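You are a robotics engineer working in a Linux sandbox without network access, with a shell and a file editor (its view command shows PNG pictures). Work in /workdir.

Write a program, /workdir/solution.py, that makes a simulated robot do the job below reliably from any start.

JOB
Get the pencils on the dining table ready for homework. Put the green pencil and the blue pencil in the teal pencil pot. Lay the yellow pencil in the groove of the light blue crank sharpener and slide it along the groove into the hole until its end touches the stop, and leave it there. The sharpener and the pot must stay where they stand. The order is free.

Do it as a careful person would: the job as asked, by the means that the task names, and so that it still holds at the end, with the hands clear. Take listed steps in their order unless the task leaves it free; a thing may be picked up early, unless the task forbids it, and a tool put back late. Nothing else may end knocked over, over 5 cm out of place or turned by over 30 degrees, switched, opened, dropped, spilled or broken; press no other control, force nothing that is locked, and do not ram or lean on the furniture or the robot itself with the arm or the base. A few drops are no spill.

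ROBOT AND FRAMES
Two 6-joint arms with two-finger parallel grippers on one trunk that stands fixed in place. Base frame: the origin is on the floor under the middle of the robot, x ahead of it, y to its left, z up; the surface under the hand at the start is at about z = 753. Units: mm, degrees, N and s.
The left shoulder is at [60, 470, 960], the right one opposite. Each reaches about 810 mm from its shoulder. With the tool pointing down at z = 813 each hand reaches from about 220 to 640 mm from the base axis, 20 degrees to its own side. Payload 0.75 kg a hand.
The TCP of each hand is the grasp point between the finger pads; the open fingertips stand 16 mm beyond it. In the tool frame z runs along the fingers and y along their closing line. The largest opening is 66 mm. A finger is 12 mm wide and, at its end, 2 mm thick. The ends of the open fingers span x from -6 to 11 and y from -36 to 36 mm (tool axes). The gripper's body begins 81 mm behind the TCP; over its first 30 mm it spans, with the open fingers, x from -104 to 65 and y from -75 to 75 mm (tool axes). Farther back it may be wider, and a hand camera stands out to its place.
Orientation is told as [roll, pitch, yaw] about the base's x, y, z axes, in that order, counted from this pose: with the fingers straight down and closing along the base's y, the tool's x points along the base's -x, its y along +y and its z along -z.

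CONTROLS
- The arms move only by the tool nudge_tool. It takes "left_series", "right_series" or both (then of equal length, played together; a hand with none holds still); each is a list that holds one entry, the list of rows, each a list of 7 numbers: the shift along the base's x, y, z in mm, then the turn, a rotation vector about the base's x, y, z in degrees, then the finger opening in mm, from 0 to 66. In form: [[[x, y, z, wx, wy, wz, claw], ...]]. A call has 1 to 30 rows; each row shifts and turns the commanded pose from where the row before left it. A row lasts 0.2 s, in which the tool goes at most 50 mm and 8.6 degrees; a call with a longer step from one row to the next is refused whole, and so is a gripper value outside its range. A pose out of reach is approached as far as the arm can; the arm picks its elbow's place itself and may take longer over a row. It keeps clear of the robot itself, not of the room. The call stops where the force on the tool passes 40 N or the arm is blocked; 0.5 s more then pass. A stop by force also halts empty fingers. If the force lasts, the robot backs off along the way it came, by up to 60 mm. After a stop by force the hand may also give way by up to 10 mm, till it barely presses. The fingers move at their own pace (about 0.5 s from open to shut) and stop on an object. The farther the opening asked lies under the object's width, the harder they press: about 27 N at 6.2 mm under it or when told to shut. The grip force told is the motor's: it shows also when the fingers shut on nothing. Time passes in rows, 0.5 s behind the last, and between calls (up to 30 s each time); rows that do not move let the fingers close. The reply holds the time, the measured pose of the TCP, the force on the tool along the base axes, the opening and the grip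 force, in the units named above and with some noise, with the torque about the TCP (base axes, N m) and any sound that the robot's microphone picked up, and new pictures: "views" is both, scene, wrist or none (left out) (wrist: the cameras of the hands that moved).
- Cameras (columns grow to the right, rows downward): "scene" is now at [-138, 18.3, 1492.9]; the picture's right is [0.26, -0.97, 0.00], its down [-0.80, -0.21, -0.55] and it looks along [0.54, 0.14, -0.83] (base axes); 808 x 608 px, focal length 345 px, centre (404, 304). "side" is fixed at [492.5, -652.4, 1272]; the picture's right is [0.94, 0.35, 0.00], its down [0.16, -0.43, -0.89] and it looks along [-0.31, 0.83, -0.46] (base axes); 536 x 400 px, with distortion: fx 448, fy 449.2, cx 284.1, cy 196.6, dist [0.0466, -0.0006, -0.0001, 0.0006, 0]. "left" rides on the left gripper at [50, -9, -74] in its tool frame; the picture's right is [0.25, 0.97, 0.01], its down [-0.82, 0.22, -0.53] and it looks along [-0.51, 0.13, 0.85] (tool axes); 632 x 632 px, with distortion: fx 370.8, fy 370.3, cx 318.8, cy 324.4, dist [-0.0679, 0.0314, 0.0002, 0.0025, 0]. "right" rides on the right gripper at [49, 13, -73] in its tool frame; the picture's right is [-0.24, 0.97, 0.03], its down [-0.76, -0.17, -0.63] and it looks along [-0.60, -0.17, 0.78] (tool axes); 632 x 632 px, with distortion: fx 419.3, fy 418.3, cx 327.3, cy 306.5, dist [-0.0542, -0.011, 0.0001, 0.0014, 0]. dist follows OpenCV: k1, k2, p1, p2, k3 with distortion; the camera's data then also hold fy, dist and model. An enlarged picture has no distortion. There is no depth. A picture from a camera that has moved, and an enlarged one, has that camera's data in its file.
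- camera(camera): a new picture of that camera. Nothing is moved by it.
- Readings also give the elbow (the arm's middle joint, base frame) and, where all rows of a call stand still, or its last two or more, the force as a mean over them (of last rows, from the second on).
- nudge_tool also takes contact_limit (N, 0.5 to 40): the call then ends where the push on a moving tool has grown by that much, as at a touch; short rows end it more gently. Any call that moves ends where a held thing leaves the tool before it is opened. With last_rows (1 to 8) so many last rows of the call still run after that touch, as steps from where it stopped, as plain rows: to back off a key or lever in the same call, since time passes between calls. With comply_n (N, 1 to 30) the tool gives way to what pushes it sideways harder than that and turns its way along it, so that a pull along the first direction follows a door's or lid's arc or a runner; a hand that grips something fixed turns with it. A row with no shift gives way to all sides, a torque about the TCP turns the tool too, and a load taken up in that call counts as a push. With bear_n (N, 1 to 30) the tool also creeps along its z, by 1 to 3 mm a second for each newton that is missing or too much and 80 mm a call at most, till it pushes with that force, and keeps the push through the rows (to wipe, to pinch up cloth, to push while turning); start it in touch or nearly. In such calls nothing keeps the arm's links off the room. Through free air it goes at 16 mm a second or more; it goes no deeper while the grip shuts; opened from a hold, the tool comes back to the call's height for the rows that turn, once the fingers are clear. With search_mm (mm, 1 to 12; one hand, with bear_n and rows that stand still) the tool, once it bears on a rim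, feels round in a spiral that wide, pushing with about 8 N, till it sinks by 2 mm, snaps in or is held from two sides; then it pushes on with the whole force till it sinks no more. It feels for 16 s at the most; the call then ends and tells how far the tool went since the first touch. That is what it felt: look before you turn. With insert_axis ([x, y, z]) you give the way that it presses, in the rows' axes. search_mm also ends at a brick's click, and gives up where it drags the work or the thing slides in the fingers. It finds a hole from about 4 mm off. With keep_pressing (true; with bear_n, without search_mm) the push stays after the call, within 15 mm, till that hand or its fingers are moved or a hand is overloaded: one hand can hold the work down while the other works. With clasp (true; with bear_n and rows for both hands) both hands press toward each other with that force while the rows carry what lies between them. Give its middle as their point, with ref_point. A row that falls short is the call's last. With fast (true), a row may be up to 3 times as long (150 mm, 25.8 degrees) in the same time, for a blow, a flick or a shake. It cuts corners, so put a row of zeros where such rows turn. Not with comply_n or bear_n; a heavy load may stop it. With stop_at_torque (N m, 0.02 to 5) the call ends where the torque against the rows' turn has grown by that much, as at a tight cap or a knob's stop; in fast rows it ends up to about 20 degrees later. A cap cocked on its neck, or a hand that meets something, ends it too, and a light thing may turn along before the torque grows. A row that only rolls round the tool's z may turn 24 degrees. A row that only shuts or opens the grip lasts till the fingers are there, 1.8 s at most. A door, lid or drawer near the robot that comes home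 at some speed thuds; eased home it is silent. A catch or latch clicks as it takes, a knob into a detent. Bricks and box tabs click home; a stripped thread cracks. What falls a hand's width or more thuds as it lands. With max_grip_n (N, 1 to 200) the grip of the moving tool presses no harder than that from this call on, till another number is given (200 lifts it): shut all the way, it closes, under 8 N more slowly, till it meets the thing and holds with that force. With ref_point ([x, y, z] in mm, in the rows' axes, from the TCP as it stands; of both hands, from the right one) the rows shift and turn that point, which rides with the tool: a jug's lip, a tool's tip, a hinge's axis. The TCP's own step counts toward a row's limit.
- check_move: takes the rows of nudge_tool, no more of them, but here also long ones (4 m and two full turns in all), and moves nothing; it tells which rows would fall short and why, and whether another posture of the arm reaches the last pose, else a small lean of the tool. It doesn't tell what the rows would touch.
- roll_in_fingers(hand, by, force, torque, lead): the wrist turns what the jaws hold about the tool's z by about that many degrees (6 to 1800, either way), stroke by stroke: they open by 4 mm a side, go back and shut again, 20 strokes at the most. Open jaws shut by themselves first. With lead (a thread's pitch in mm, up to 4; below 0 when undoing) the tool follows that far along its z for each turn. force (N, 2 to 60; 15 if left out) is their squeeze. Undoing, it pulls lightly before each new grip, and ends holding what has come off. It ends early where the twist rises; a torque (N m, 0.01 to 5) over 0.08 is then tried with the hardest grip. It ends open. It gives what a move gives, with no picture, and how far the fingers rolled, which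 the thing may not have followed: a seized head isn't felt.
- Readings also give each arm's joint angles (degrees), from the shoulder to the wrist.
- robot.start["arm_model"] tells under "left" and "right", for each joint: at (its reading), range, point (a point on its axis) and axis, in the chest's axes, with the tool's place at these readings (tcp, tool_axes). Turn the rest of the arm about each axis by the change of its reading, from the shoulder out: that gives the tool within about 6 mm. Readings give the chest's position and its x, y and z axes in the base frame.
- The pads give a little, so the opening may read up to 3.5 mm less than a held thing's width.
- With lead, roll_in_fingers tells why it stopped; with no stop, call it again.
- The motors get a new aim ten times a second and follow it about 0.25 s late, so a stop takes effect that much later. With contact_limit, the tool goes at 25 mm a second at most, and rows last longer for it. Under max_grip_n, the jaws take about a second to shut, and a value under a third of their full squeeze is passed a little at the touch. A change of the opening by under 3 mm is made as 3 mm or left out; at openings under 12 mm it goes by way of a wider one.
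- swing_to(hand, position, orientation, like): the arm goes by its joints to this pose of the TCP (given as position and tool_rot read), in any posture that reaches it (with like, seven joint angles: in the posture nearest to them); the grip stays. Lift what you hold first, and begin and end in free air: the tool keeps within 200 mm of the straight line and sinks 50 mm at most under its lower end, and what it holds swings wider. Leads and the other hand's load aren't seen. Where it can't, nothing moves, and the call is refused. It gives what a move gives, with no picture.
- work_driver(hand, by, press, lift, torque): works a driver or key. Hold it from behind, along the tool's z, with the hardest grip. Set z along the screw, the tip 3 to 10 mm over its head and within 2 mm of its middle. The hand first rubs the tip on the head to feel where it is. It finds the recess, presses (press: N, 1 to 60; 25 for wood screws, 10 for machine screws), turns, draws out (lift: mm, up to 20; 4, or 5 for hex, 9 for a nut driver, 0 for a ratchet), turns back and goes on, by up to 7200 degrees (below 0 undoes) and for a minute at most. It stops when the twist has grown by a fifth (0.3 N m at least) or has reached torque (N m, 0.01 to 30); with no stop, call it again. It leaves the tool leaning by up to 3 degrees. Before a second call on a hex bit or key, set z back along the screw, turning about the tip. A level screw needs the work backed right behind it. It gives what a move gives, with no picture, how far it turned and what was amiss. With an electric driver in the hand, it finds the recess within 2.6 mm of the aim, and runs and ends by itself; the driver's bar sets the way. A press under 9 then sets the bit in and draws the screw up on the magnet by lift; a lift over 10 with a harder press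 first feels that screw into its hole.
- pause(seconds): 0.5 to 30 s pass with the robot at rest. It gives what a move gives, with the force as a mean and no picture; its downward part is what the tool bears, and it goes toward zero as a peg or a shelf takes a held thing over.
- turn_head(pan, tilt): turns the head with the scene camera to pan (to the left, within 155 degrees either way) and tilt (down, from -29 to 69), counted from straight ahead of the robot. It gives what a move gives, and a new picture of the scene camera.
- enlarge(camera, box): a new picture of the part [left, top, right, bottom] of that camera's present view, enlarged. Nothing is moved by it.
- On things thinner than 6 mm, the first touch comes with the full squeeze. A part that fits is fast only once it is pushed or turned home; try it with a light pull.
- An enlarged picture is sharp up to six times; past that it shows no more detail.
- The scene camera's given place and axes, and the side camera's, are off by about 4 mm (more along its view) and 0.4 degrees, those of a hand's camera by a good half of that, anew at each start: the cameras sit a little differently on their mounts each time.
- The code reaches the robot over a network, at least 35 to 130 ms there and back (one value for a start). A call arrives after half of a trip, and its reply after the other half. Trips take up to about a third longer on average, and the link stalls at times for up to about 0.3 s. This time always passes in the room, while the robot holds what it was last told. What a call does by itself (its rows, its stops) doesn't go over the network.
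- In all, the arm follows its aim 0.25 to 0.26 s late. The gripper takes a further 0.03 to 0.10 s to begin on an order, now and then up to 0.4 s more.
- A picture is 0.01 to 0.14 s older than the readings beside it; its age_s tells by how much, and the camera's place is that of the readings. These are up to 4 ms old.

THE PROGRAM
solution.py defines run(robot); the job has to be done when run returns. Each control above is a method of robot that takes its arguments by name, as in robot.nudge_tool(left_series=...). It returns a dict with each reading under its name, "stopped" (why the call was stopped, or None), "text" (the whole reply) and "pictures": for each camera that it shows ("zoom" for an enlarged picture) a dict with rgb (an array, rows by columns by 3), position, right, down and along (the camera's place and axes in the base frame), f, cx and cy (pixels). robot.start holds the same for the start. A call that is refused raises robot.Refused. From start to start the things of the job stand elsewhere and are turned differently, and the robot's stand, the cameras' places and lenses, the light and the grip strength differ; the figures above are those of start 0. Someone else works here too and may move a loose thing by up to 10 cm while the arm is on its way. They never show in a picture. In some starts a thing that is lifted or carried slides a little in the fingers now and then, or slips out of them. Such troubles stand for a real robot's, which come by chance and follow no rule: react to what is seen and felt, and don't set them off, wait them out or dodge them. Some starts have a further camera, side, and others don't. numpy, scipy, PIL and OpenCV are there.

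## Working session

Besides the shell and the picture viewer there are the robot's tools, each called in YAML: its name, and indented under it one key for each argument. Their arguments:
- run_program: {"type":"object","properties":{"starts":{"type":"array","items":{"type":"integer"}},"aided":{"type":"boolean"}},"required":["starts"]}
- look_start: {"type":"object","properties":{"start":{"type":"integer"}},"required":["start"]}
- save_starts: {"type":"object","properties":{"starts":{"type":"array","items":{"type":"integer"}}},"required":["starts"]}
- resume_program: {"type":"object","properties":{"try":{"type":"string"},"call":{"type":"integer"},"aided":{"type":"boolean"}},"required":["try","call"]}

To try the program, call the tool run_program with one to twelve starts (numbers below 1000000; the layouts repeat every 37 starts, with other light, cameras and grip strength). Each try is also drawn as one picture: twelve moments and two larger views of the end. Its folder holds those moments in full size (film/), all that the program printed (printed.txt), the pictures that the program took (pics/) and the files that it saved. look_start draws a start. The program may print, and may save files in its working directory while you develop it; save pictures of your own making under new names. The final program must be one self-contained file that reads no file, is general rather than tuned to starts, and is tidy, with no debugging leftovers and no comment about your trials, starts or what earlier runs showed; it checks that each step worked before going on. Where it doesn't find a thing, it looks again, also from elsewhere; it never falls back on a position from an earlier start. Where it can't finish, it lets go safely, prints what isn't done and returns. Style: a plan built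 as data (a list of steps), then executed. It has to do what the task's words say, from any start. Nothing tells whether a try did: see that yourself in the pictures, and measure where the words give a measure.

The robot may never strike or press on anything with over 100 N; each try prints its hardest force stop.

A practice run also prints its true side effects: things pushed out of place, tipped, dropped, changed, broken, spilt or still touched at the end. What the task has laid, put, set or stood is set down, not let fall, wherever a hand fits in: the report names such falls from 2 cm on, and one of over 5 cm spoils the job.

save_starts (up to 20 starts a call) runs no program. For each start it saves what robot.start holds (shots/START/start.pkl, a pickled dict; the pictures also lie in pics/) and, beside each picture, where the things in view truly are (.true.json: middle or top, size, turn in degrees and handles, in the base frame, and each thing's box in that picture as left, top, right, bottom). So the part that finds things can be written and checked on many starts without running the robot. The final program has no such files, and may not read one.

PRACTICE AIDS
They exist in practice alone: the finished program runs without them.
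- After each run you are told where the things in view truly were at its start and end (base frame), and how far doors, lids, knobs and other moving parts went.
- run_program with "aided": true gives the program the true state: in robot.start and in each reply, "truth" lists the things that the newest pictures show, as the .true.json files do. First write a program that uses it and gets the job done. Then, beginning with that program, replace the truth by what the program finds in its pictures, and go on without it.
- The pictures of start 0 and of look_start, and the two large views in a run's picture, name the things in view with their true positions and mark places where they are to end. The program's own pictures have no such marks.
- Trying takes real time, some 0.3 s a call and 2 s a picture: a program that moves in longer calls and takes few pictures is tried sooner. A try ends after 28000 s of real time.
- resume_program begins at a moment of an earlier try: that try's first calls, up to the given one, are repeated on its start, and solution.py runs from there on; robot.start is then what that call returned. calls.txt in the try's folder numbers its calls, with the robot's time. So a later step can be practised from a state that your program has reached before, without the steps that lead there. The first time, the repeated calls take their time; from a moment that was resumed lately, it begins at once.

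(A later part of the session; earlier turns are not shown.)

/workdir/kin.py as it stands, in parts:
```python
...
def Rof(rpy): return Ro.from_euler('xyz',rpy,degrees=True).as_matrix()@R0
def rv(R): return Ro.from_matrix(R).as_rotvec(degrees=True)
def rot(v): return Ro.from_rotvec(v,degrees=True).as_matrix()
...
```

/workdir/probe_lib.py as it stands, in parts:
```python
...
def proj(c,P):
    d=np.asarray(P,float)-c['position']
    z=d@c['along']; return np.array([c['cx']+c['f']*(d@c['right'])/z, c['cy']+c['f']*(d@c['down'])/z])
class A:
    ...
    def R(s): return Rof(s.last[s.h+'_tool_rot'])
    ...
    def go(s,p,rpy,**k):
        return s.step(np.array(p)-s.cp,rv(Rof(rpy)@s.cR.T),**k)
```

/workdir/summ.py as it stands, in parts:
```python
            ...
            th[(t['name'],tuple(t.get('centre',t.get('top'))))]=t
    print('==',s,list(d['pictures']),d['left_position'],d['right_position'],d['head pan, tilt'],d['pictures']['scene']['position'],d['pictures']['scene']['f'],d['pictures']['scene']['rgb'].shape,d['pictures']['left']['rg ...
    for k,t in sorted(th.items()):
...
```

```bash
cd /workdir; python3 - <<'E'
import json,numpy as np
from kin import *
from scipy.optimize import least_squares
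def cam(n):
    c=json.load(open(f'runs/002_start0/pics/{n}_zoom.json'));return c
names=['hb','u0','u1','u2','u3','wi','wo','hr','wf','wr','wp']
x0=np.array([6,-77.5,10,34.5,77,7,11,57,33,33,11.])
def pts(x):
    hb,u0,u1,u2,u3,wi,wo,hr,wf,wr,wp=x
    return {'001':[((-81.5,39,hb-1),(260,484)),((-81.5,-39,hb-1),(417,544)),((81.5,-39,hb-1),(574,288)),((u1,wf,100),(354,192)),((u1,-wf,100),(505,242)),((u2,wf,100),(373,161)),((u2,-wf,100),(526,211)),((u3-1,wr-1,99),(428,92)),((u3-1,1-wr,99),(573,139)),((u0,wo,hr),(304,431)),((u0,wi,hr),(313,434)),((u0,-wi,hr),(344,446)),((u0,-wo,hr),(354,449)),((u1,-wf,hb),(503,383)),((u1,-wp,hb),(455,366)),((u1,-wo,hr),(456,292))],
    '003':[((-81.5,-39,hb-1),(277,22)),((-81.5,39,hb-1),(454,118)),((81.5,-39,hb-1),(96,366)),((u1,-wf,100),(168,373)),((u1,wf,100),(356,445)),((u2,-wf,100),(145,414)),((u2,wf,100),(331,484)),((u3-1,1-wr,99),(89,510)),((u3-1,wr-1,99),(261,570)),((u0,-wo,hr),(366,101)),((u0,-wi,hr),(376,106)),((u0,wi,hr),(413,126)),((u0,wo,hr),(423,131)),((u1,-wf,hb),(172,243)),((u1,-wp,hb),(224,266))]}
Rs=rot([0,0,-11]);o=np.array([443,206,753.])
def res(z):
    r=[]
    for k,(n,pp) in enumerate(pts(z[:11]).items()):
        c=cam(n);d=z[11+6*k:17+6*k]
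        for P,uv in pp:
            W=rot(d[3:])@Rs@np.array(P)+o+d[:3]-c['position'];zz=W@c['along']
            r+=[c['cx']+c['f']*(W@c['right'])/zz-uv[0],c['cy']+c['f']*(W@c['down'])/zz-uv[1]]
    return np.array(r)
s=least_squares(res,np.r_[x0,np.zeros(12)])
print(dict(zip(names,s.x.round(1))),s.x[11:],s.fun)
E
```

```text
{'hb': np.float64(7.9), 'u0': np.float64(-81.9), 'u1': np.float64(13.8), 'u2': np.float64(32.6), 'u3': np.float64(82.2), 'wi': np.float64(7.2), 'wo': np.float64(11.3), 'hr': np.float64(57.8), 'wf': np.float64(35.4), 'wr': np.float64(35.9), 'wp': np.float64(10.8)} [ -0.75  -4.84  -4.72  -0.5    0.31   0.24  -0.49 -18.48  -4.56  -2.36  -0.25  -1.49] [-1.52 -2.08  0.73  0.01 -0.07 -0.52  0.24 -2.5   0.59 -0.13  1.6  -0.11 -1.27  1.13 -1.6  -0.22 -1.86  0.52  0.72  0.08  0.41  0.38  0.38  0.17 -0.84  0.52  2.22  1.62  1.09  0.7  -0.77  0.45 -1.35
  1.11  0.98 -1.67  0.44 -1.25  0.94 -1.84  0.15 -0.18 -0.37 -0.4  -2.52 -1.03  0.11  1.87  0.66  0.7  -0.55  0.36  0.21  0.84  0.75 -0.04  1.16  0.26 -1.52  0.33  0.84  0.9 ]
```

```bash
cd /workdir; python3 - <<'E'
import cv2,numpy as np,pickle
from kin import *
ims=[]
for s in range(1,16):
    for h in ('left','right'):
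        ims.append(cv2.resize(cv2.imread(f'shots/{s}/pics/000_{h}.png'),(300,300),interpolation=cv2.INTER_AREA))
cv2.imwrite('my/m.png',np.vstack([np.hstack(ims[i*6:i*6+6]) for i in range(5)]))
for s in range(20):
    d=pickle.load(open(f'shots/{s}/start.pkl','rb'))
    o=[]
    for h in ('left','right'):
        c=d['pictures'][h];R=Rof(d[h+'_tool_rot'])
        o+=[(R.T@(c['position']-d[h+'_position'])).round(0),R.T@c['along'],c['f']]
    print(s,*o)
E
```

```text
0 [ 51.  -8. -74.] [-0.51  0.12  0.85] 370.8 [ 49.  13. -72.] [-0.6  -0.17  0.78] 419.3
1 [ 54. -11. -70.] [-0.56  0.12  0.82] 360.9 [ 52.  11. -72.] [-0.53 -0.12  0.84] 413.9
2 [ 53. -13. -74.] [-0.63  0.16  0.76] 384.4 [ 51.  18. -72.] [-0.59 -0.09  0.8 ] 383.6
3 [ 54.  -9. -69.] [-0.62  0.18  0.77] 337.4 [ 52.  12. -72.] [-0.56 -0.19  0.8 ] 408.2
4 [ 58.  -9. -73.] [-0.65  0.14  0.75] 397.5 [ 52.  17. -69.] [-0.54 -0.2   0.82] 400.8
5 [ 53. -10. -71.] [-0.64  0.16  0.75] 347.3 [ 48.  17. -72.] [-0.53 -0.07  0.85] 408.9
6 [ 54. -17. -73.] [-0.55  0.13  0.83] 399.5 [ 54.   9. -74.] [-0.62 -0.21  0.75] 354.3
7 [ 51. -11. -75.] [-0.5   0.19  0.84] 435.7 [ 49.  11. -70.] [-0.55 -0.11  0.83] 374.9
8 [ 59. -11. -75.] [-0.61  0.24  0.76] 346.1 [ 54.  11. -68.] [-0.63 -0.13  0.76] 360.7
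9 [ 52. -13. -71.] [-0.51  0.2   0.84] 355.2 [ 55.  12. -74.] [-0.61 -0.1   0.79] 370.4
10 [ 49. -17. -70.] [-0.52  0.14  0.84] 345.1 [ 51.  17. -72.] [-0.62 -0.19  0.76] 388.3
11 [ 57. -12. -74.] [-0.52  0.14  0.84] 376.2 [ 49.  12. -73.] [-0.59 -0.16  0.79] 403.4
12 [ 50.  -7. -71.] [-0.62  0.12  0.78] 398.9 [ 54.  14. -69.] [-0.62 -0.18  0.76] 329.2
13 [ 55.  -9. -70.] [-0.61  0.18  0.77] 392.0 [ 51.  11. -71.] [-0.55 -0.1   0.83] 404.5
14 [ 54. -11. -69.] [-0.53  0.09  0.84] 403.7 [ 52.  13. -70.] [-0.56 -0.08  0.82] 399.1
15 [ 51. -13. -69.] [-0.55  0.13  0.82] 394.4 [ 56.  16. -73.] [-0.54 -0.19  0.82] 355.8
16 [ 52. -13. -73.] [-0.52  0.17  0.84] 430.3 [ 54.  12. -73.] [-0.62 -0.12  0.78] 351.0
17 [ 46. -11. -69.] [-0.56  0.08  0.82] 397.1 [ 51.  16. -74.] [-0.51 -0.16  0.85] 396.8
18 [ 57.  -8. -73.] [-0.58  0.16  0.8 ] 356.1 [ 47.   8. -70.] [-0.56 -0.15  0.81] 315.8
19 [ 49.  -7. -71.] [-0.62  0.21  0.76] 401.1 [ 47.  18. -71.] [-0.61 -0.21  0.77] 389.4
```

View /workdir/my/m.png

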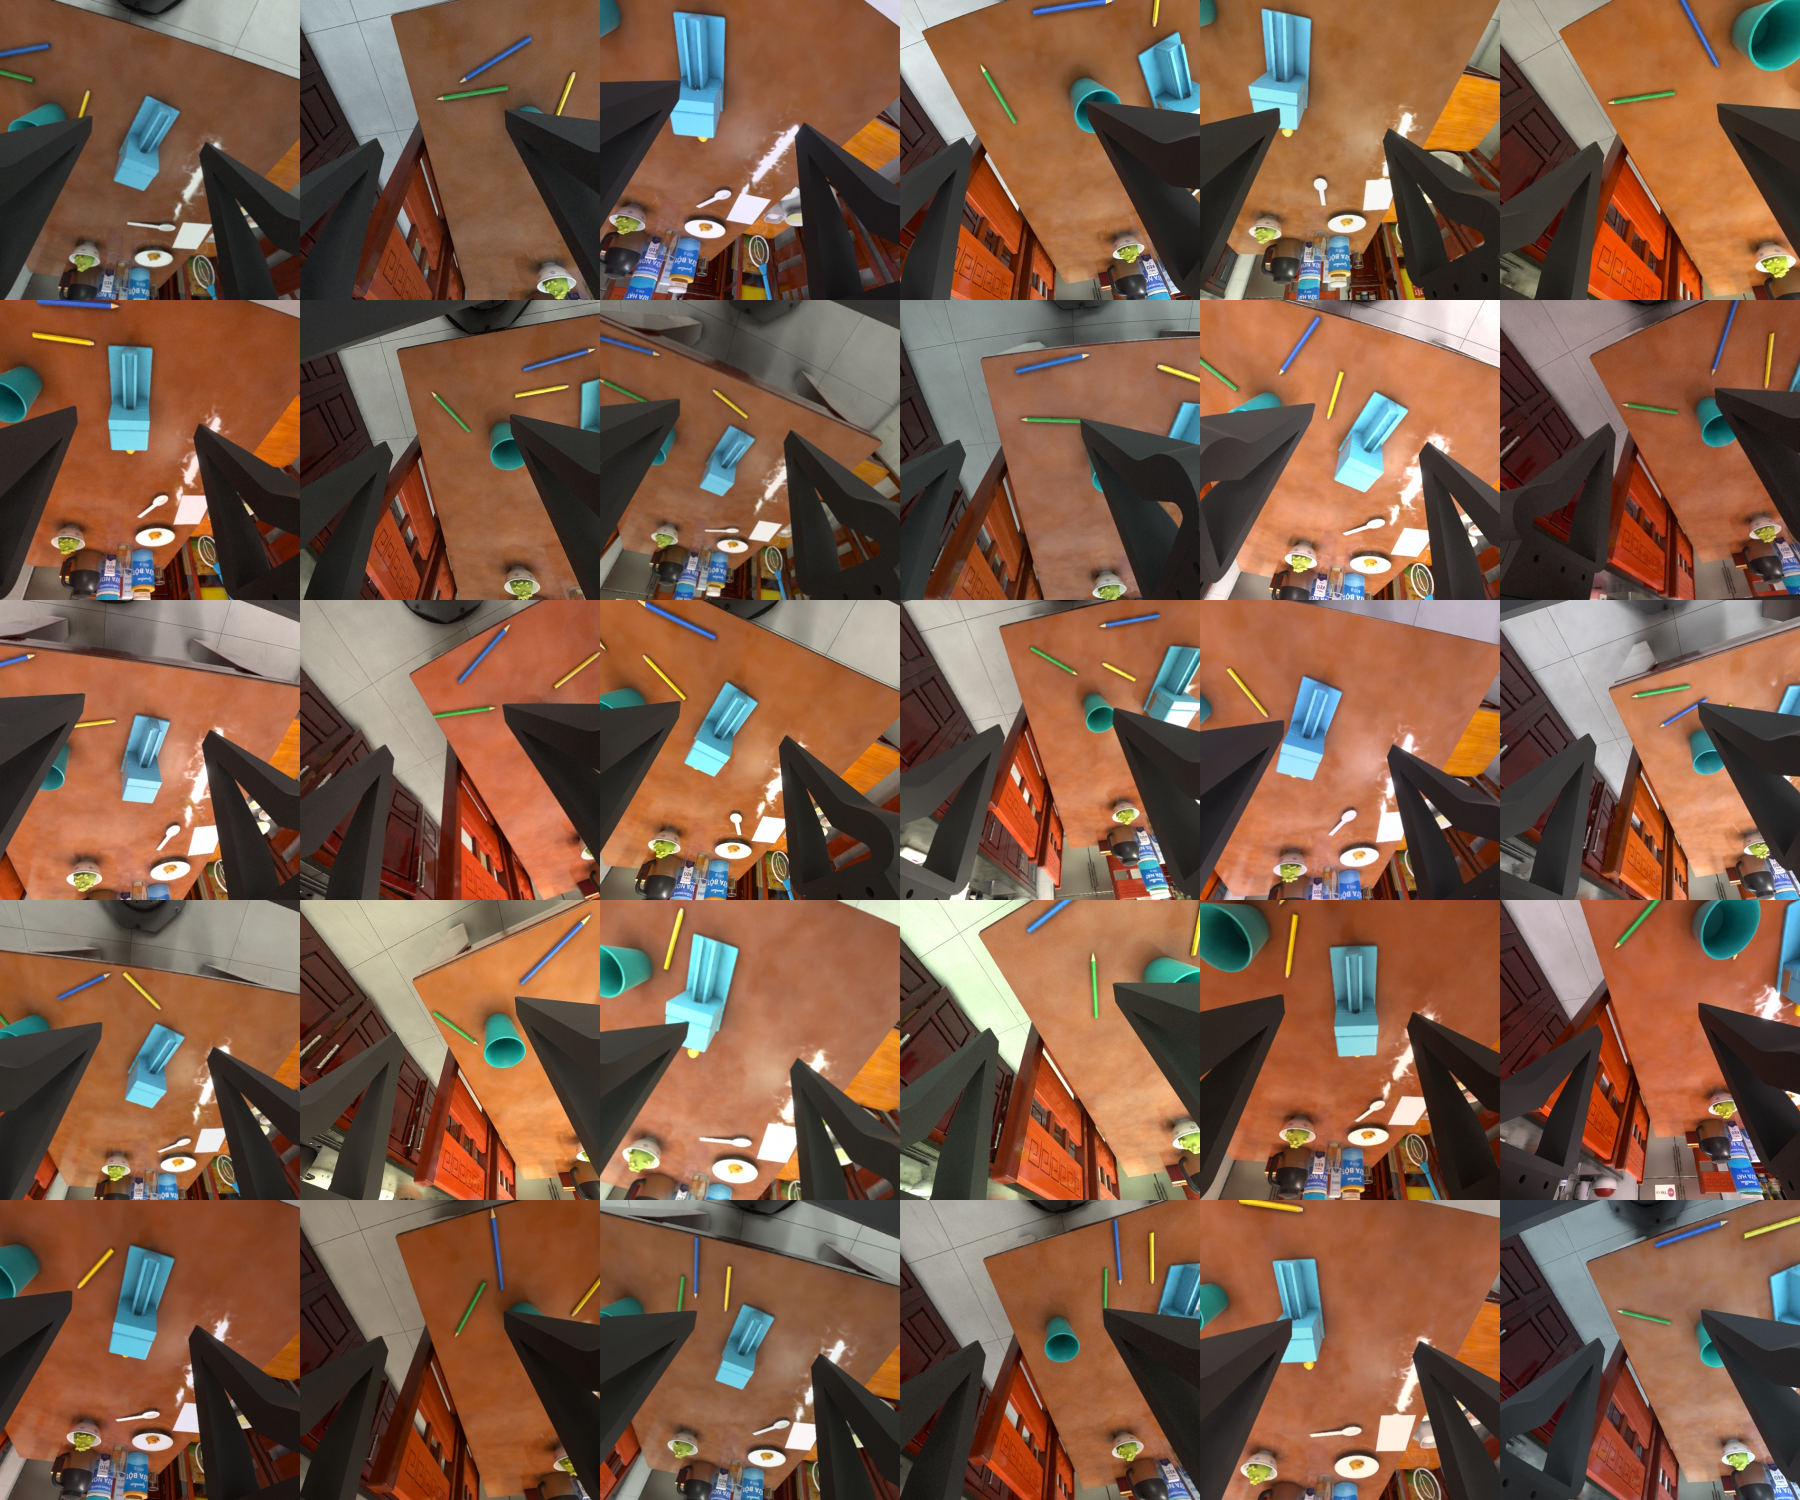

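```bash
cd /workdir; cat > vis0.py <<'E'
import numpy as np, cv2
from scipy import ndimage
from scipy.optimize import least_squares
from kin import *
def unit(v): return v/np.linalg.norm(v,axis=-1,keepdims=True)
class View:
    def __init__(s,c):
        s.rgb=c['rgb'];s.p=np.array(c['position'],float);s.R=Ro.from_matrix(np.array([c['right'],c['down'],c['along']]).T).as_matrix()
        s.f=np.array([c['f'],c.get('fy',c['f'])]);s.c=np.array([c['cx'],c['cy']])-.5;s.k=np.array(c.get('dist',np.zeros(5)),float)
        s.im=cv2.GaussianBlur(s.rgb.astype(np.float32),(0,0),0.8)
    def pix(s,P):
        C=(P-s.p)@s.R;x=C[...,0]/C[...,2];y=C[...,1]/C[...,2];k1,k2,p1,p2,k3=s.k
        r=np.minimum(x*x+y*y,2.5);g=1+r*(k1+r*(k2+r*k3))
        return np.stack([x*g+2*p1*x*y+p2*(r+2*x*x),y*g+p1*(r+2*y*y)+2*p2*x*y],-1)*s.f+s.c
    def ray(s,uv):
        uv=np.array(uv,float);n=cv2.undistortPoints(((uv-s.c)/s.f).reshape(-1,1,2),np.eye(3),s.k).reshape(uv.shape)
        return np.concatenate([n,np.ones(uv.shape[:-1]+(1,))],-1)@s.R.T
    def on(s,uv,z):
        r=s.ray(uv);return s.p+r*((z-s.p[2])/r[...,2])[...,None]
    def at(s,uv,im=None):
        uv=uv.astype(np.float32);return cv2.remap(s.im if im is None else im,uv[...,0],uv[...,1],cv2.INTER_LINEAR)
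D0=dict(hb=8,rb=3,u0=-82.5,u1=14,u2=32.5,u3=82.5,wi=7,wo=11,hr=58,wf=35.5,wr=35.5,rr=3,hf=50,ht=100,hq=100,wb=40)
def boxes(d):
    g=type('D',(),d)
    return [((-82.5,-g.wb,0),(82.5,g.wb,g.hb),g.rb),((g.u0,-g.wo,g.hb),(g.u1,g.wo,g.hf),0),((g.u0,g.wi,g.hf),(g.u1,g.wo,g.hr),0),((g.u0,-g.wo,g.hf),(g.u1,-g.wi,g.hr),0),((g.u1,-g.wf,g.hb),(g.u2,g.wf,g.ht),0),((g.u2,-g.wr,g.hb),(g.u3,g.wr,g.hq),g.rr)]
def edges(B,eye):
    X=[];N=[];K=[];I=[]
    for b,(lo,hi,r) in enumerate(B):
        lo=np.array(lo,float)+r;hi=np.array(hi,float)-r
        for a in range(3):
            i,j=[k for k in range(3) if k!=a]
            for si in(-1,1):
                for sj in(-1,1):
                    n=int((np.array(boxes(D0)[b][1])-boxes(D0)[b][0])[a]/4)
                    if n<3 or b==1 or (b>0 and a!=2 and sj<0):continue
                    P=np.zeros((n,3));P[:,a]=lo[a]+(hi[a]-lo[a])*(np.arange(n)+.5)/n
                    P[:,i]=hi[i] if si>0 else lo[i];P[:,j]=hi[j] if sj>0 else lo[j]
                    v=eye-P;fi=v[:,i]*si>r;fj=v[:,j]*sj>r
                    nn=unit(np.cross(v,np.eye(3)[a]));nn*=np.sign(nn[:,i]*si+nn[:,j]*sj+1e-9)[:,None]
                    X.append(P+r*nn);N.append(nn);K.append((fi^fj) if r else (fi|fj));I.append(np.full(n,b*100+a*10+(si>0)*2+(sj>0)))
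    return np.vstack(X),np.vstack(N),np.concatenate(K),np.concatenate(I)
def hit(B,eye,X,far):
    d=X-eye;L=np.linalg.norm(d,axis=1);d=d/L[:,None];out=np.zeros(len(X),bool)
    for lo,hi,r in B:
        a=(np.array(lo)+r*.3+.05-eye)/d;b=(np.array(hi)-r*.3-.05-eye)/d
        t0=np.minimum(a,b).max(1);t1=np.maximum(a,b).min(1)
        out|=(t0<t1)&(far|(t0<L-1))
    return out
def match(v,Rs,o,d,rng,inner):
    B=boxes(d);eye=Rs.T@(v.p-o);X,N,K,I=edges(B,eye)
    K&=~hit(B,eye,X,False)&~hit(B,eye,X+N*.7+unit(eye-X)*4,False)&~hit(B,eye,X-N*.7+unit(eye-X)*6,False)
    sil=~hit(B,eye,X+1.5*N,True)
    uv=v.pix(X@Rs.T+o);T=np.eye(3)[I//10%10];t=unit(v.pix((X+T)@Rs.T+o)-uv);n=np.stack([t[:,1],-t[:,0]],1)
    n*=np.sign(((v.pix((X+N)@Rs.T+o)-uv)*n).sum(1))[:,None]
    s=np.arange(-rng-3,rng+3.01,.5)
    prof=sum(v.at(uv[:,None]+n[:,None]*s[None,:,None]+t[:,None]*k) for k in(-2,0,2))/3
    a=prof[:,:-12];b=prof[:,12:];g=prof[:,7:-5]-prof[:,5:-7];s=s[6:-6]
    blue=lambda c:(c[...,2]-c[...,0]>.12*c[...,2]+8)&(c[...,2]>70)
    brown=lambda c:(c[...,0]-c[...,2]>10)
    gs=np.where(blue(a)&brown(b),-g[...,2],0)
    gi=np.where(blue(a)&blue(b),np.abs(g.sum(-1))/3,0)
    G=np.where(sil[:,None],gs,gi*inner)
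    pk=(G[:,1:-1]>=G[:,:-2])&(G[:,1:-1]>G[:,2:])&(G[:,1:-1]>1.5)&(G[:,:-2]>0)&(G[:,2:]>0)
    sc=pk*np.sqrt(np.abs(G[:,1:-1]))*np.exp(-.5*(s[1:-1]/rng*1.5)**2);k=sc.argmax(1)+1;r=np.arange(len(k))
    K&=sc.max(1)>0
    off=s[k]+.25*(G[r,k-1]-G[r,k+1])/np.minimum(G[r,k-1]-2*G[r,k]+G[r,k+1],-1e-6)
    return X,uv+n*off[:,None],n,K,sil,I
def fit(v,Rs,o,d=D0,rngs=(50,50,30,20,10,6,4,3,3)):
    for rng in rngs:
        X,uv,n,K,sil,I=match(v,Rs,o,d,rng,rng<=4)
        f=lambda z:np.r_[((v.pix(X[K]@(rot(z[3:])@Rs).T+o+z[:3])-uv[K])*n[K]).sum(1),z*rng*[.03,.03,.03,.3,.3,.3]]
        s=least_squares(f,np.zeros(6),loss='soft_l1' if rng>10 else 'cauchy',f_scale=rng/5)
        Rs=rot(s.x[3:])@Rs;o=o+s.x[:3]
    return Rs,o,(X,uv,n,K,sil,I),s.fun[:-6]
def draw(v,Rs,o,m,S=2):
    X,uv,n,K,sil,I=m;im=cv2.resize(v.rgb[...,::-1],None,fx=S,fy=S,interpolation=cv2.INTER_CUBIC)
    for p,q,k in zip(v.pix(X@Rs.T+o),uv,K):
        if k: cv2.circle(im,tuple(((p+.5)*S-.5).round().astype(int).tolist()),2,(0,0,255),-1);cv2.circle(im,tuple(((q+.5)*S-.5).round().astype(int).tolist()),1,(0,255,0),-1)
    return im
E
cat > t1.py <<'E'
from vis0 import *
import pickle,json
log=pickle.load(open('/workdir/runs/003_start0/log.pkl','rb'))
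Rs0=rot([0,0,-11]);o0=np.array([443,206,753.])
V=[View(L['pictures']['left']) for L in log[:19]]
for n in('001','002','003'):
    c=json.load(open(f'runs/002_start0/pics/{n}_zoom.json'));c['rgb']=cv2.imread(f'runs/002_start0/pics/{n}_zoom.png')[...,::-1].copy();V.append(View(c))
F=[]
for i,v in enumerate(V):
    Rs,o,m,r=fit(v,Rs0,o0);F.append((v,Rs,o,m))
    E=Rs0@Rs.T;p=np.array(log[min(i,18)]['left_position'])
    print(i,m[3].sum(),np.median(abs(r)).round(2),'dp',E@(p-o)+o0-p,'dr',rv(E),log[min(i,18)]['left_joint angles'])
cv2.imwrite('my/m.png',np.hstack([draw(*F[2])[100:1000,200:1000],draw(*F[19])[150:1150,400:1200][50:950]]))
F=[f for i,f in enumerate(F) if i not in(13,14)]
keys=list(D0)
def f(z):
    B=boxes(dict(zip(keys,z)));r=[]
    for i,(v,Rs,o,(X,uv,n,K,sil,I)) in enumerate(F):
        y=z[len(keys)+6*i:][:6];key=(i,tuple(z[:len(keys)]))
        if key not in C: C[key]=edges(B,Rs.T@(v.p-o))[0]
        X=C[key]
        r.append(((v.pix(X[K]@(rot(y[3:])@Rs).T+o+y[:3])-uv[K])*n[K]).sum(1))
    return np.concatenate(r+[(z[:len(keys)]-list(D0.values()))*.1])
C={}
s=least_squares(f,np.r_[list(D0.values()),np.zeros(6*len(F))],loss='cauchy',f_scale=.5,max_nfev=25)
print(dict(zip(keys,s.x.round(2).tolist())),np.median(abs(s.fun)))
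E
python3 t1.py
```

```text
0 312 0.27 dp [9.36 2.63 4.4 ] dr [2.31 1.57 2.11] [51.3, 13.8, 0.0, 76.9, 0.0, 90.0, 51.2]
1 292 0.32 dp [8.01 1.36 2.26] dr [2.19 2.24 1.79] [37.8, 14.7, 0.0, 85.8, 0.3, 78.8, 37.8]
2 289 0.25 dp [6.08 1.89 2.06] dr [2.05 1.68 1.63] [37.5, 18.6, 0.0, 94.1, 0.3, 66.6, 37.4]
3 243 0.27 dp [4.32 1.16 1.7 ] dr [2.04 1.62 1.4 ] [37.2, 19.0, 0.0, 94.2, 1.0, 66.9, -8.0]
4 259 0.36 dp [2.68 2.23 2.25] dr [2.13 1.8  1.46] [37.2, 19.5, 0.0, 93.3, 1.0, 68.2, -53.2]
5 237 0.33 dp [6.2  3.35 1.91] dr [2.08 1.14 1.64] [37.9, 19.5, 0.0, 94.2, -0.7, 66.6, 82.9]
6 238 0.36 dp [5.96 5.26 2.09] dr [2.09 1.27 1.65] [38.1, 19.5, 0.0, 93.7, -1.1, 67.4, 127.9]
7 280 0.3 dp [5.98 1.71 1.84] dr [2.09 1.55 1.67] [37.5, 19.5, 0.0, 94.0, 0.3, 66.8, 37.4]
8 292 0.51 dp [6.38 2.59 2.78] dr [1.65 0.74 2.19] [47.8, 9.7, 0.0, 114.4, -26.9, 43.2, 65.1]
9 282 0.28 dp [6.83 1.27 3.07] dr [2.66 1.96 1.22] [32.6, 28.4, 0.0, 77.1, 10.9, 91.1, 31.4]
10 227 0.39 dp [6.4  1.15 3.7 ] dr [ 2.26 -0.02  2.08] [45.2, 30.0, 0.0, 78.9, -16.9, 88.5, 48.0]
11 269 0.21 dp [ 3.75 -0.67  0.99] dr [1.31 2.79 0.46] [27.5, 14.8, 0.0, 107.1, 29.4, 51.2, 10.7]
12 291 0.31 dp [6.34 1.77 2.31] dr [2.   1.33 1.54] [41.9, 16.5, 0.0, 107.9, 0.3, 54.2, 41.9]
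13 205 0.54 dp [3.71 2.   3.05] dr [2.25 1.21 1.07] [41.9, 18.7, 0.0, 109.0, 0.3, 51.2, 41.9]
14 51 0.11 dp [3.94 3.47 2.46] dr [1.32 1.48 1.25] [41.9, 18.9, 0.0, 109.0, 0.3, 51.2, 41.9]
15 298 0.33 dp [6.86 1.82 2.71] dr [2.17 1.45 1.6 ] [41.8, 14.0, 0.0, 104.6, 0.4, 62.9, 41.9]
16 187 0.41 dp [8.93 7.51 5.83] dr [1.08 1.56 1.55] [54.6, 31.8, 0.0, 69.5, -0.5, 78.5, 84.5]
17 292 0.36 dp [4.93 1.55 4.1 ] dr [2.03 1.84 1.08] [32.3, -1.7, 0.0, 123.9, 1.2, 58.9, 1.6]
18 288 0.31 dp [6.21 1.77 2.31] dr [2.02 1.3  1.53] [41.8, 16.8, 0.0, 108.2, 0.2, 54.6, 41.8]
19 333 0.48 dp [1.29 3.66 4.28] dr [0.44 0.44 0.29] [41.8, 16.8, 0.0, 108.2, 0.2, 54.6, 41.8]
20 262 0.35 dp [ 0.97  1.94 -1.76] dr [-1.63  0.96  0.74] [41.8, 16.8, 0.0, 108.2, 0.2, 54.6, 41.8]
21 316 0.45 dp [ 2.17 10.65  6.92] dr [2.34 1.66 2.11] [41.8, 16.8, 0.0, 108.2, 0.2, 54.6, 41.8]
{'hb': 4.9, 'rb': 1.53, 'u0': -82.69, 'u1': 12.88, 'u2': 32.44, 'u3': 82.36, 'wi': 7.18, 'wo': 11.77, 'hr': 56.85, 'wf': 35.8, 'wr': 35.79, 'rr': 3.01, 'hf': 50.0, 'ht': 97.63, 'hq': 97.64, 'wb': 39.99} 0.12238124526196165
```

View /workdir/my/m.png

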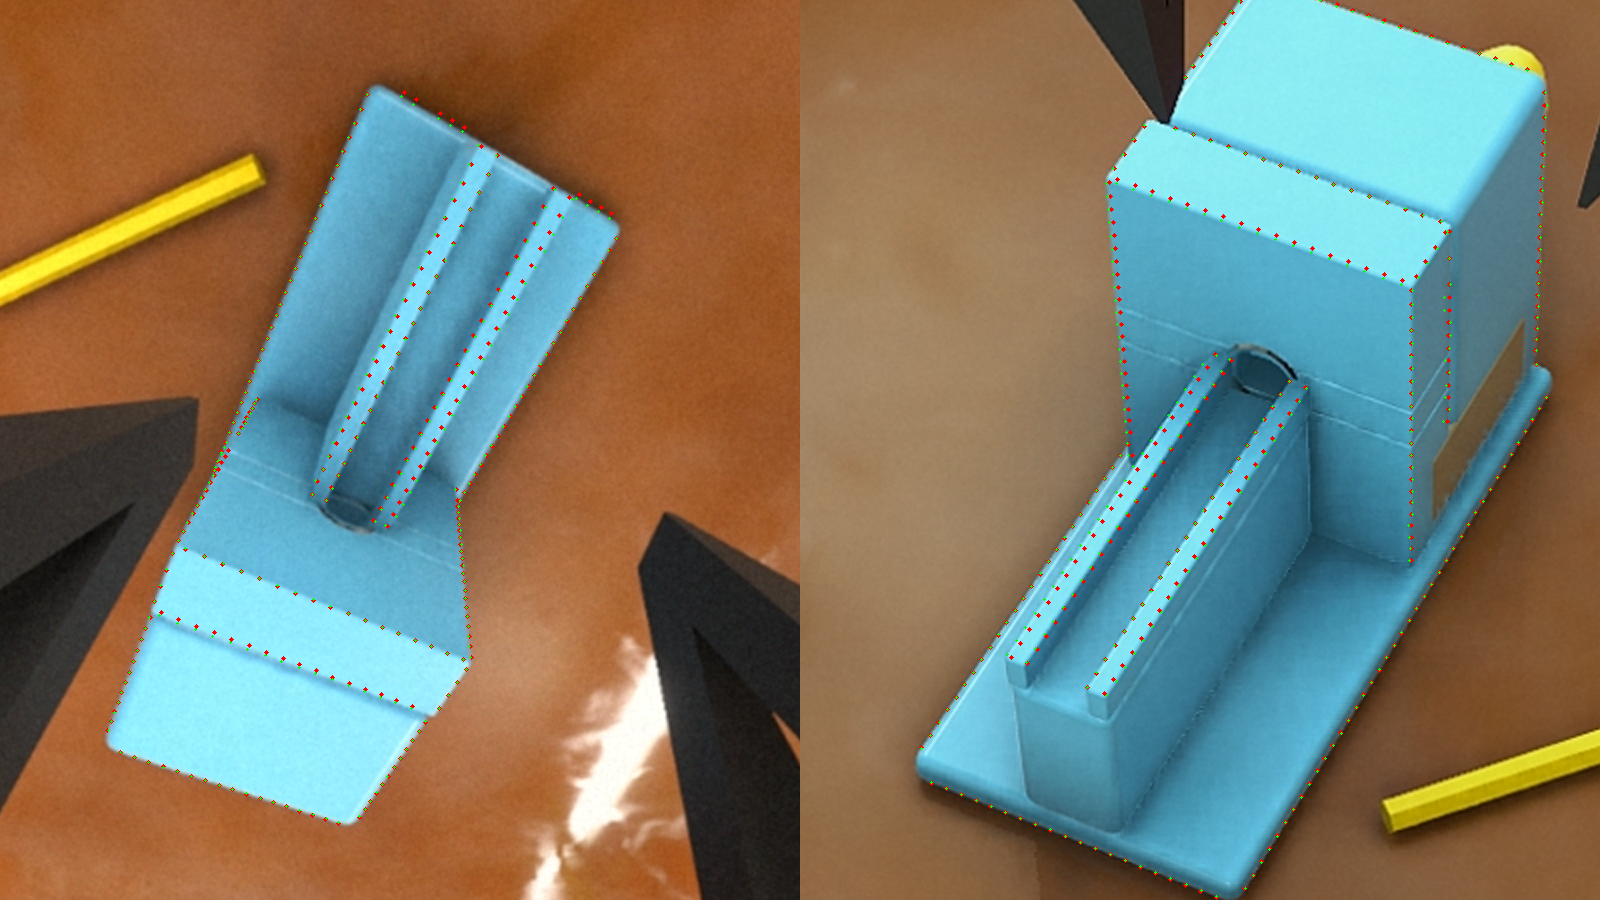

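```bash
cd /workdir; sed -i 's/^D0=.*/D0=dict(hb=7,rb=2,h0=1,u0=-82.5,u1=12.5,u2=32.5,u3=82.5,wi=7,wo=12,hr=59,wf=36,wr=36,rr=3,hf=50,hq=100,wb=40)/; s/(-82.5,-g.wb,0)/(-82.5,-g.wb,g.h0)/; s/g.wf,g.ht/g.wf,100/' vis0.py; python3 t1.py; cat > t2.py <<'E'
from vis0 import *
import pickle,json
log=pickle.load(open('/workdir/runs/003_start0/log.pkl','rb'))
Rs0=rot([0,0,-11]);o0=np.array([443,206,753.])
for L in log[18:]:
    v=View(L['pictures']['left'])
    Rs,o,m,r=fit(v,Rs0,o0)
    E=Rs0@Rs.T;p=np.array(L['left_position'])
    print(m[3].sum(),np.median(abs(r)).round(2),'dp',E@(p-o)+o0-p,'dr',rv(E),L['left_joint angles'])
E
python3 t2.py
```

```text
0 316 0.16 dp [4.37 3.9  3.97] dr [2.12 0.68 1.86] [51.3, 13.8, 0.0, 76.9, 0.0, 90.0, 51.2]
1 294 0.18 dp [3.47 1.85 3.02] dr [2.07 1.17 1.79] [37.8, 14.7, 0.0, 85.8, 0.3, 78.8, 37.8]
2 292 0.25 dp [3.07 2.   2.92] dr [2.09 1.08 1.64] [37.5, 18.6, 0.0, 94.1, 0.3, 66.6, 37.4]
3 262 0.16 dp [1.45 1.19 2.72] dr [2.14 1.17 1.62] [37.2, 19.0, 0.0, 94.2, 1.0, 66.9, -8.0]
4 256 0.33 dp [-0.    2.97  3.13] dr [1.96 1.24 1.53] [37.2, 19.5, 0.0, 93.3, 1.0, 68.2, -53.2]
5 245 0.35 dp [3.9  3.17 3.13] dr [2.22 0.91 1.61] [37.9, 19.5, 0.0, 94.2, -0.7, 66.6, 82.9]
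6 255 0.33 dp [4.14 4.95 3.32] dr [2.25 1.14 1.65] [38.1, 19.5, 0.0, 93.7, -1.1, 67.4, 127.9]
7 290 0.26 dp [3.05 1.9  2.88] dr [2.1  1.07 1.63] [37.5, 19.5, 0.0, 94.0, 0.3, 66.8, 37.4]
8 294 0.29 dp [5.27 2.82 2.3 ] dr [1.58 0.27 2.18] [47.8, 9.7, 0.0, 114.4, -26.9, 43.2, 65.1]
9 288 0.24 dp [3.64 1.45 4.14] dr [2.64 1.19 1.23] [32.6, 28.4, 0.0, 77.1, 10.9, 91.1, 31.4]
10 233 0.32 dp [4.25 1.61 4.62] dr [ 2.14 -0.26  2.06] [45.2, 30.0, 0.0, 78.9, -16.9, 88.5, 48.0]
11 282 0.23 dp [ 0.79 -0.17  1.89] dr [1.25 2.3  0.51] [27.5, 14.8, 0.0, 107.1, 29.4, 51.2, 10.7]
12 311 0.26 dp [3.42 1.99 2.85] dr [2.09 1.08 1.52] [41.9, 16.5, 0.0, 107.9, 0.3, 54.2, 41.9]
13 204 0.33 dp [3.45 2.17 2.34] dr [1.97 0.93 1.47] [41.9, 18.7, 0.0, 109.0, 0.3, 51.2, 41.9]
14 61 0.13 dp [2.94 2.42 2.04] dr [1.93 0.72 1.36] [41.9, 18.9, 0.0, 109.0, 0.3, 51.2, 41.9]
15 309 0.21 dp [3.95 2.09 3.22] dr [2.2  1.08 1.56] [41.8, 14.0, 0.0, 104.6, 0.4, 62.9, 41.9]
16 188 0.18 dp [3.54 3.87 4.52] dr [2.25 0.55 1.35] [54.6, 31.8, 0.0, 69.5, -0.5, 78.5, 84.5]
17 295 0.16 dp [1.97 1.62 4.17] dr [1.97 1.56 1.33] [32.3, -1.7, 0.0, 123.9, 1.2, 58.9, 1.6]
18 308 0.27 dp [3.29 1.97 2.82] dr [2.11 1.05 1.52] [41.8, 16.8, 0.0, 108.2, 0.2, 54.6, 41.8]
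19 331 0.29 dp [0.53 4.35 3.75] dr [ 0.21 -0.08  0.04] [41.8, 16.8, 0.0, 108.2, 0.2, 54.6, 41.8]
20 263 0.17 dp [ 0.53 -2.93  1.32] dr [-0.45  0.57  0.34] [41.8, 16.8, 0.0, 108.2, 0.2, 54.6, 41.8]
21 330 0.37 dp [-0.09 11.11  6.02] dr [2.23 0.46 1.83] [41.8, 16.8, 0.0, 108.2, 0.2, 54.6, 41.8]
{'hb': 7.34, 'rb': 1.53, 'h0': 2.51, 'u0': -109.5, 'u1': 12.86, 'u2': 32.46, 'u3': 82.36, 'wi': 7.18, 'wo': 11.79, 'hr': 59.25, 'wf': 35.83, 'wr': 35.84, 'rr': 3.3, 'hf': 50.0, 'hq': 100.18, 'wb': 39.99} 0.11573753356284916
308 0.27 dp [3.29 1.97 2.82] dr [2.11 1.05 1.52] [41.8, 16.8, 0.0, 108.2, 0.2, 54.6, 41.8]
307 0.27 dp [3.43 2.16 2.95] dr [2.09 1.05 1.5 ] [41.7, 17.1, 0.0, 107.8, 0.2, 54.7, 41.8]
308 0.29 dp [3.39 1.99 3.01] dr [2.1  1.08 1.51] [41.3, 17.5, 0.0, 107.0, 0.2, 55.0, 41.5]
307 0.27 dp [3.29 1.89 3.08] dr [2.07 1.07 1.5 ] [41.1, 17.8, 0.0, 106.5, 0.2, 55.2, 41.2]
307 0.29 dp [3.24 2.01 2.99] dr [2.08 1.1  1.51] [41.1, 17.9, 0.0, 106.5, 0.2, 55.2, 41.2]
308 0.32 dp [3.29 2.02 2.79] dr [2.1  1.04 1.56] [41.5, 17.9, 0.0, 107.1, 0.2, 55.0, 41.5]
310 0.27 dp [3.56 2.32 2.8 ] dr [2.12 1.05 1.51] [41.7, 17.9, 0.0, 107.5, 0.2, 54.9, 41.8]
306 0.28 dp [3.49 2.07 2.81] dr [2.12 1.   1.5 ] [41.8, 17.9, 0.0, 108.0, 0.2, 54.8, 41.8]
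303 0.29 dp [3.31 2.09 2.54] dr [2.12 0.94 1.48] [41.4, 17.9, 0.0, 108.5, 0.2, 54.6, 41.5]
284 0.29 dp [3.03 1.97 2.45] dr [2.13 0.87 1.48] [41.0, 17.9, 0.0, 109.0, 0.2, 54.4, 41.1]
284 0.31 dp [3.11 2.02 2.41] dr [2.11 0.86 1.47] [41.0, 17.9, 0.0, 109.0, 0.2, 54.4, 41.1]
294 0.28 dp [3.1  2.01 2.64] dr [2.12 0.85 1.48] [41.4, 17.9, 0.0, 109.0, 0.2, 54.4, 41.4]
304 0.29 dp [3.43 1.93 2.61] dr [2.12 0.97 1.49] [41.7, 17.9, 0.0, 108.4, 0.2, 54.5, 41.7]
309 0.28 dp [3.27 2.   2.56] dr [2.15 0.99 1.49] [41.7, 17.9, 0.0, 108.1, 0.2, 55.0, 41.7]
307 0.25 dp [3.41 2.12 2.78] dr [2.15 1.   1.48] [41.7, 17.8, 0.0, 107.7, 0.2, 55.6, 41.8]
306 0.25 dp [3.42 2.05 2.75] dr [2.13 0.99 1.49] [41.8, 17.8, 0.0, 107.6, 0.2, 56.1, 41.9]
307 0.29 dp [3.48 2.03 2.73] dr [2.15 0.99 1.51] [41.9, 17.8, 0.0, 107.6, 0.2, 56.1, 41.9]
311 0.27 dp [3.46 1.84 2.92] dr [2.15 1.02 1.51] [41.9, 17.9, 0.0, 107.6, 0.2, 55.4, 41.9]
308 0.28 dp [3.4  2.16 2.87] dr [2.11 1.01 1.49] [41.9, 17.9, 0.0, 107.7, 0.2, 54.8, 41.9]
```

```bash
cd /workdir; sed -i 's/^D0=.*/D0=dict(hb=7.35,rb=1.55,h0=2.5,u0=-82.5,u1=12.8,u2=32.5,u3=82.4,wi=7.15,wo=11.85,hr=59.2,wf=35.85,wr=35.85,rr=3.2,hf=50,hq=100.1,wb=40)/' vis0.py; cat > t3.py <<'E'
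from vis0 import *
import pickle,json
log=pickle.load(open('/workdir/runs/003_start0/log.pkl','rb'))
Rs0=rot([0,0,-11]);o0=np.array([443,206,753.])
K=Kin(log[0],'left');D=[]
for i,L in enumerate(log[:19]):
    if i==14: continue
    v=View(L['pictures']['left'])
    Rs,o,m,r=fit(v,Rs0,o0)
    E=Rs0@Rs.T;p=np.array(L['left_position']);R=Rof(L['left_tool_rot'])
    _,_,J=K.fk(np.array(L['left_joint angles'])[J6],True)
    D.append((p,R,J,np.r_[E@(p-o)+o0-p,rv(E)]));print(i,np.median(abs(r)).round(2),D[-1][3])
def sk(v): return np.cross(np.eye(3),v)
Z=np.zeros((3,3));I=np.eye(3)
blocks={'joint':lambda p,R,J:J,'jrot':lambda p,R,J:np.vstack([0*J[:3],J[3:]]),'camt':lambda p,R,J:np.vstack([R,Z]),'camr':lambda p,R,J:np.vstack([Z,R]),'baset':lambda p,R,J:np.vstack([I,Z]),'baser':lambda p,R,J:np.vstack([Z,I])}
W=np.array([1,1,1,4,4,4.])
for use in (['joint','camt'],['joint','camt','camr'],['joint','camt','baset'],['joint','camt','camr','baset'],['jrot','camt','camr','baset'],['joint','jrot','camt','camr','baset','baser']):
    A=np.vstack([np.hstack([blocks[b](*d[:3]) for b in use])*W[:,None] for d in D]);y=np.concatenate([d[3]*W for d in D])
    x=np.linalg.solve(A.T@A+1e-3*np.eye(A.shape[1]),A.T@y)
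    print(use,x,((A@x-y).reshape(-1,6)/W).std(0))
E
python3 t3.py
```

```text
0 0.11 [5.6  3.57 3.61 2.24 0.86 1.87]
1 0.11 [4.51 1.62 2.9  2.14 1.43 1.79]
2 0.13 [3.76 1.93 2.91 2.12 1.32 1.63]
3 0.1 [1.99 1.32 2.81 2.09 1.38 1.6 ]
4 0.09 [0.62 2.73 3.13 2.03 1.46 1.54]
5 0.12 [4.64 3.2  3.09 2.25 1.17 1.6 ]
6 0.17 [4.57 4.95 3.32 2.29 1.27 1.59]
7 0.14 [3.69 1.8  2.9  2.16 1.3  1.64]
8 0.11 [5.91 2.75 2.4  1.61 0.44 2.16]
9 0.12 [4.5  1.32 4.05 2.69 1.49 1.23]
10 0.12 [ 4.72  1.33  4.67  2.29 -0.1   2.02]
11 0.14 [ 1.42 -0.24  1.9   1.28  2.54  0.48]
12 0.12 [3.96 1.98 2.92 2.11 1.2  1.5 ]
13 0.15 [3.97 2.1  2.47 2.08 1.05 1.44]
15 0.12 [4.57 2.02 3.32 2.24 1.24 1.55]
16 0.19 [5.02 4.77 3.89 2.18 0.58 1.47]
17 0.13 [2.82 1.14 3.88 1.98 1.6  1.34]
18 0.12 [3.81 1.97 2.89 2.13 1.16 1.49]
['joint', 'camt'] [-0.21  1.32 -1.82 -0.95  2.8   1.77 -1.69 -1.86 -4.06] [0.41 0.81 0.75 0.13 0.1  0.15]
['joint', 'camt', 'camr'] [-0.21  1.32 -1.82 -0.94  2.8  -0.67 -1.69 -1.85 -4.07 -0.   -0.01 -2.43] [0.41 0.81 0.75 0.13 0.1  0.14]
['joint', 'camt', 'baset'] [ 0.35  0.27 -0.24 -0.92  2.28  2.3  -1.27 -1.86 -2.83  7.8  -0.73  1.1 ] [0.28 0.29 0.37 0.1  0.09 0.1 ]
['joint', 'camt', 'camr', 'baset'] [ 0.37  0.29 -0.23 -0.86  2.3   1.51 -1.27 -1.88 -2.88 -0.01 -0.09 -0.79  8.08 -0.59  1.18] [0.27 0.29 0.37 0.1  0.09 0.1 ]
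['jrot', 'camt', 'camr', 'baset'] [ 0.16  0.15  0.15 -0.9   2.08  1.84 -1.34 -1.57  2.14  0.01 -0.07 -0.28  2.77  3.55  5.25] [0.88 0.84 0.89 0.09 0.08 0.09]
['joint', 'jrot', 'camt', 'camr', 'baset', 'baser'] [ 0.4   0.27 -0.34 -0.72  2.47  2.34 -0.04 -0.22 -0.22  0.01 -0.25  2.34 -1.28 -1.93 -3.2   0.07 -0.1   2.5   8.48  0.01  0.2   0.63  0.42  0.04] [0.27 0.25 0.34 0.07 0.08 0.08]
```

```bash
cd /workdir; cat probe_lib.py > solution.py; cat >> solution.py <<'E'
def run(robot):
    s=robot.start
    L=A(robot,'left');R=A(robot,'right');log=[]
    R.go([300,-330,1060],(0,0,0))
    def zoom(c,P,r):
        cam=L.last['pictures'][c] if c=='left' else s['pictures'][c]
        u,v=proj(cam,P)
        z=robot.enlarge(camera=c,box=[int(u-r),int(v-r),int(u+r),int(v+r)])
        log.append((c,L.last,z['pictures']['zoom']))
    for rpy,w in [((0,0,0),66),((0,0,90),66),((0,0,20),7),((0,0,110),0)]:
        L.go([340,120,930],rpy,claw=w,still=5,views='wrist')
        zoom('scene',L.p+[0,0,10],30);zoom('side',L.p+[0,0,10],35);zoom('side',L.p+[0,0,90],90)
    for w in (66,40,25,14,7,0):
        L.go([330,60,900],(0,0,0),claw=w,still=5,views='wrist')
        zoom('left',L.p+L.R[:,2]*10,60+w*1.7)
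    pickle.dump(log,open('log.pkl','wb'))
E
```

```text
(no output)
```

run_program:
  starts: [0]
  aided: true

```text
start 0: the program ran to its end; ended at 34 s after 29 calls; force stops 0; side effects: none; picture: runs/004_start0/film.png
truly, at the start (base frame, mm): coloured pencil middle [411.0, -106.0, 756.0], turned 126.0 degrees; pencil pot middle [402.0, 11.0, 800.0], turned -25.0 degrees; coloured pencil middle [336.0, -84.0, 756.0], turned -106.0 degrees; pencil middle [415.0, 116.0, 756.0], turned -53.0 degrees; sharpener bore top [422.0, 210.0, 803.0], turned -101.0 degrees; crank pencil sharpener middle [443.0, 206.0, 803.0], turned -101.0 degrees; sharpener crank middle [546.0, 186.0, 793.0], turned to -0.0 degrees (shut 0.0, open 360.0)
truly, at the end (base frame, mm): coloured pencil middle [411.0, -106.0, 756.0], turned 126.0 degrees; pencil pot middle [402.0, 11.0, 800.0], turned -25.0 degrees; coloured pencil middle [336.0, -84.0, 756.0], turned -106.0 degrees; pencil middle [415.0, 116.0, 756.0], turned -53.0 degrees; sharpener bore top [422.0, 210.0, 803.0], turned -101.0 degrees; crank pencil sharpener middle [443.0, 206.0, 803.0], turned -101.0 degrees; sharpener crank middle [546.0, 186.0, 793.0], turned to -0.0 degrees (shut 0.0, open 360.0)
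truly, parts that move: sharpener crank turns from 0 (shut) to 360 (open) degrees: -0 at the start, -0 to -0 on the way, -0 at the end
 t 2.6 d [ -41.6 -237.3   27.3] p [ 302.3 -328.  1062.4] err [2.3 2.  2.4] rerr [0.3 0.3 0.1] F [11.3, 8.3, 4.5] w 66.1 0.1 
 t 5.2 d [  13.   -16.9 -103.9] p [339.6 120.9 936.9] err [-0.4  0.9  6.9] rerr [-0.5 -0.4 -0.1] F [-0.2, 0.7, 4.6] w 66.1 0.1 
 t 9.8 d [0. 0. 0.] p [338.3 122.1 933.3] err [-1.7  2.1  3.3] rerr [ 1.3 -0.4 -0.4] F [-1.7, 0.9, 3.4] w 66.1 0.1 
 t 13.7 d [0. 0. 0.] p [338.1 120.3 931. ] err [-1.9  0.3  1. ] rerr [ 0.4 -0.3 -0.1] F [-5.5, 5.4, -1.2] w 6.4 0.2 
 t 18.2 d [0. 0. 0.] p [338.5 122.  933.1] err [-1.5  2.   3.1] rerr [ 1.7 -0.1 -0.5] F [-9.7, 12.7, -3.3] w 0.0 18.5 
 t 23.4 d [-10. -60. -30.] p [327.9  62.7 902.6] err [-2.1  2.7  2.6] rerr [-0.1 -0.2 -0. ] F [-9.4, 14.4, -0.1] w 65.5 0.0 
 t 25.5 d [0. 0. 0.] p [328.4  62.1 902.9] err [-1.6  2.1  2.9] rerr [-0.1 -0.2 -0. ] F [-9.7, 15.2, 0.2] w 39.5 0.0 
 t 27.6 d [0. 0. 0.] p [328.8  61.8 902.9] err [-1.2  1.8  2.9] rerr [-0.2 -0.3 -0. ] F [-5.2, 8.1, 1.9] w 24.6 0.0 
 t 29.8 d [0. 0. 0.] p [327.9  61.8 902.2] err [-2.1  1.8  2.2] rerr [-0.3 -0.1  0.1] F [-8.9, 13.6, -0.2] w 13.7 0.1 
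 t 32.1 d [0. 0. 0.] p [328.2  61.5 902.2] err [-1.8  1.5  2.2] rerr [-0.3 -0.2 -0.1] F [-2.8, 6.0, 2.2] w 7.3 0.2 
 t 34.3 d [0. 0. 0.] p [328.4  61.4 902.4] err [-1.6  1.4  2.4] rerr [-0.2 -0.3 -0.1] F [-9.9, 16.4, -1.4] w 0.0 19.8
```

```bash
cd /workdir; cat > mont.py <<'E'
import cv2,numpy as np,sys,glob
def mont(fs,cols,W,H,out='my/m.png'):
    ims=[]
    for f in fs:
        i=cv2.imread(f) if isinstance(f,str) else f
        s=min(W/i.shape[1],H/i.shape[0]);i=cv2.resize(i,(int(i.shape[1]*s),int(i.shape[0]*s)),interpolation=cv2.INTER_AREA)
        o=np.zeros((H,W,3),np.uint8);o[:i.shape[0],:i.shape[1]]=i
        if isinstance(f,str): cv2.putText(o,f.split('/')[-1][:-4],(3,14),0,.5,(255,255,255),1)
        ims.append(o)
    while len(ims)%cols: ims.append(ims[0]*0)
    cv2.imwrite(out,np.vstack([np.hstack(ims[i:i+cols]) for i in range(0,len(ims),cols)]))
if __name__=='__main__': mont(sys.argv[4:],*map(int,sys.argv[1:4]))
E
d=$(ls -d runs/*|tail -1); python3 mont.py 3 480 356 $(ls $d/pics/*zoom.png|head -12); cp my/m.png my/m2.png;  python3 mont.py 3 460 460 $(ls $d/pics/*zoom.png|tail -6)
```

```text
(no output)
```

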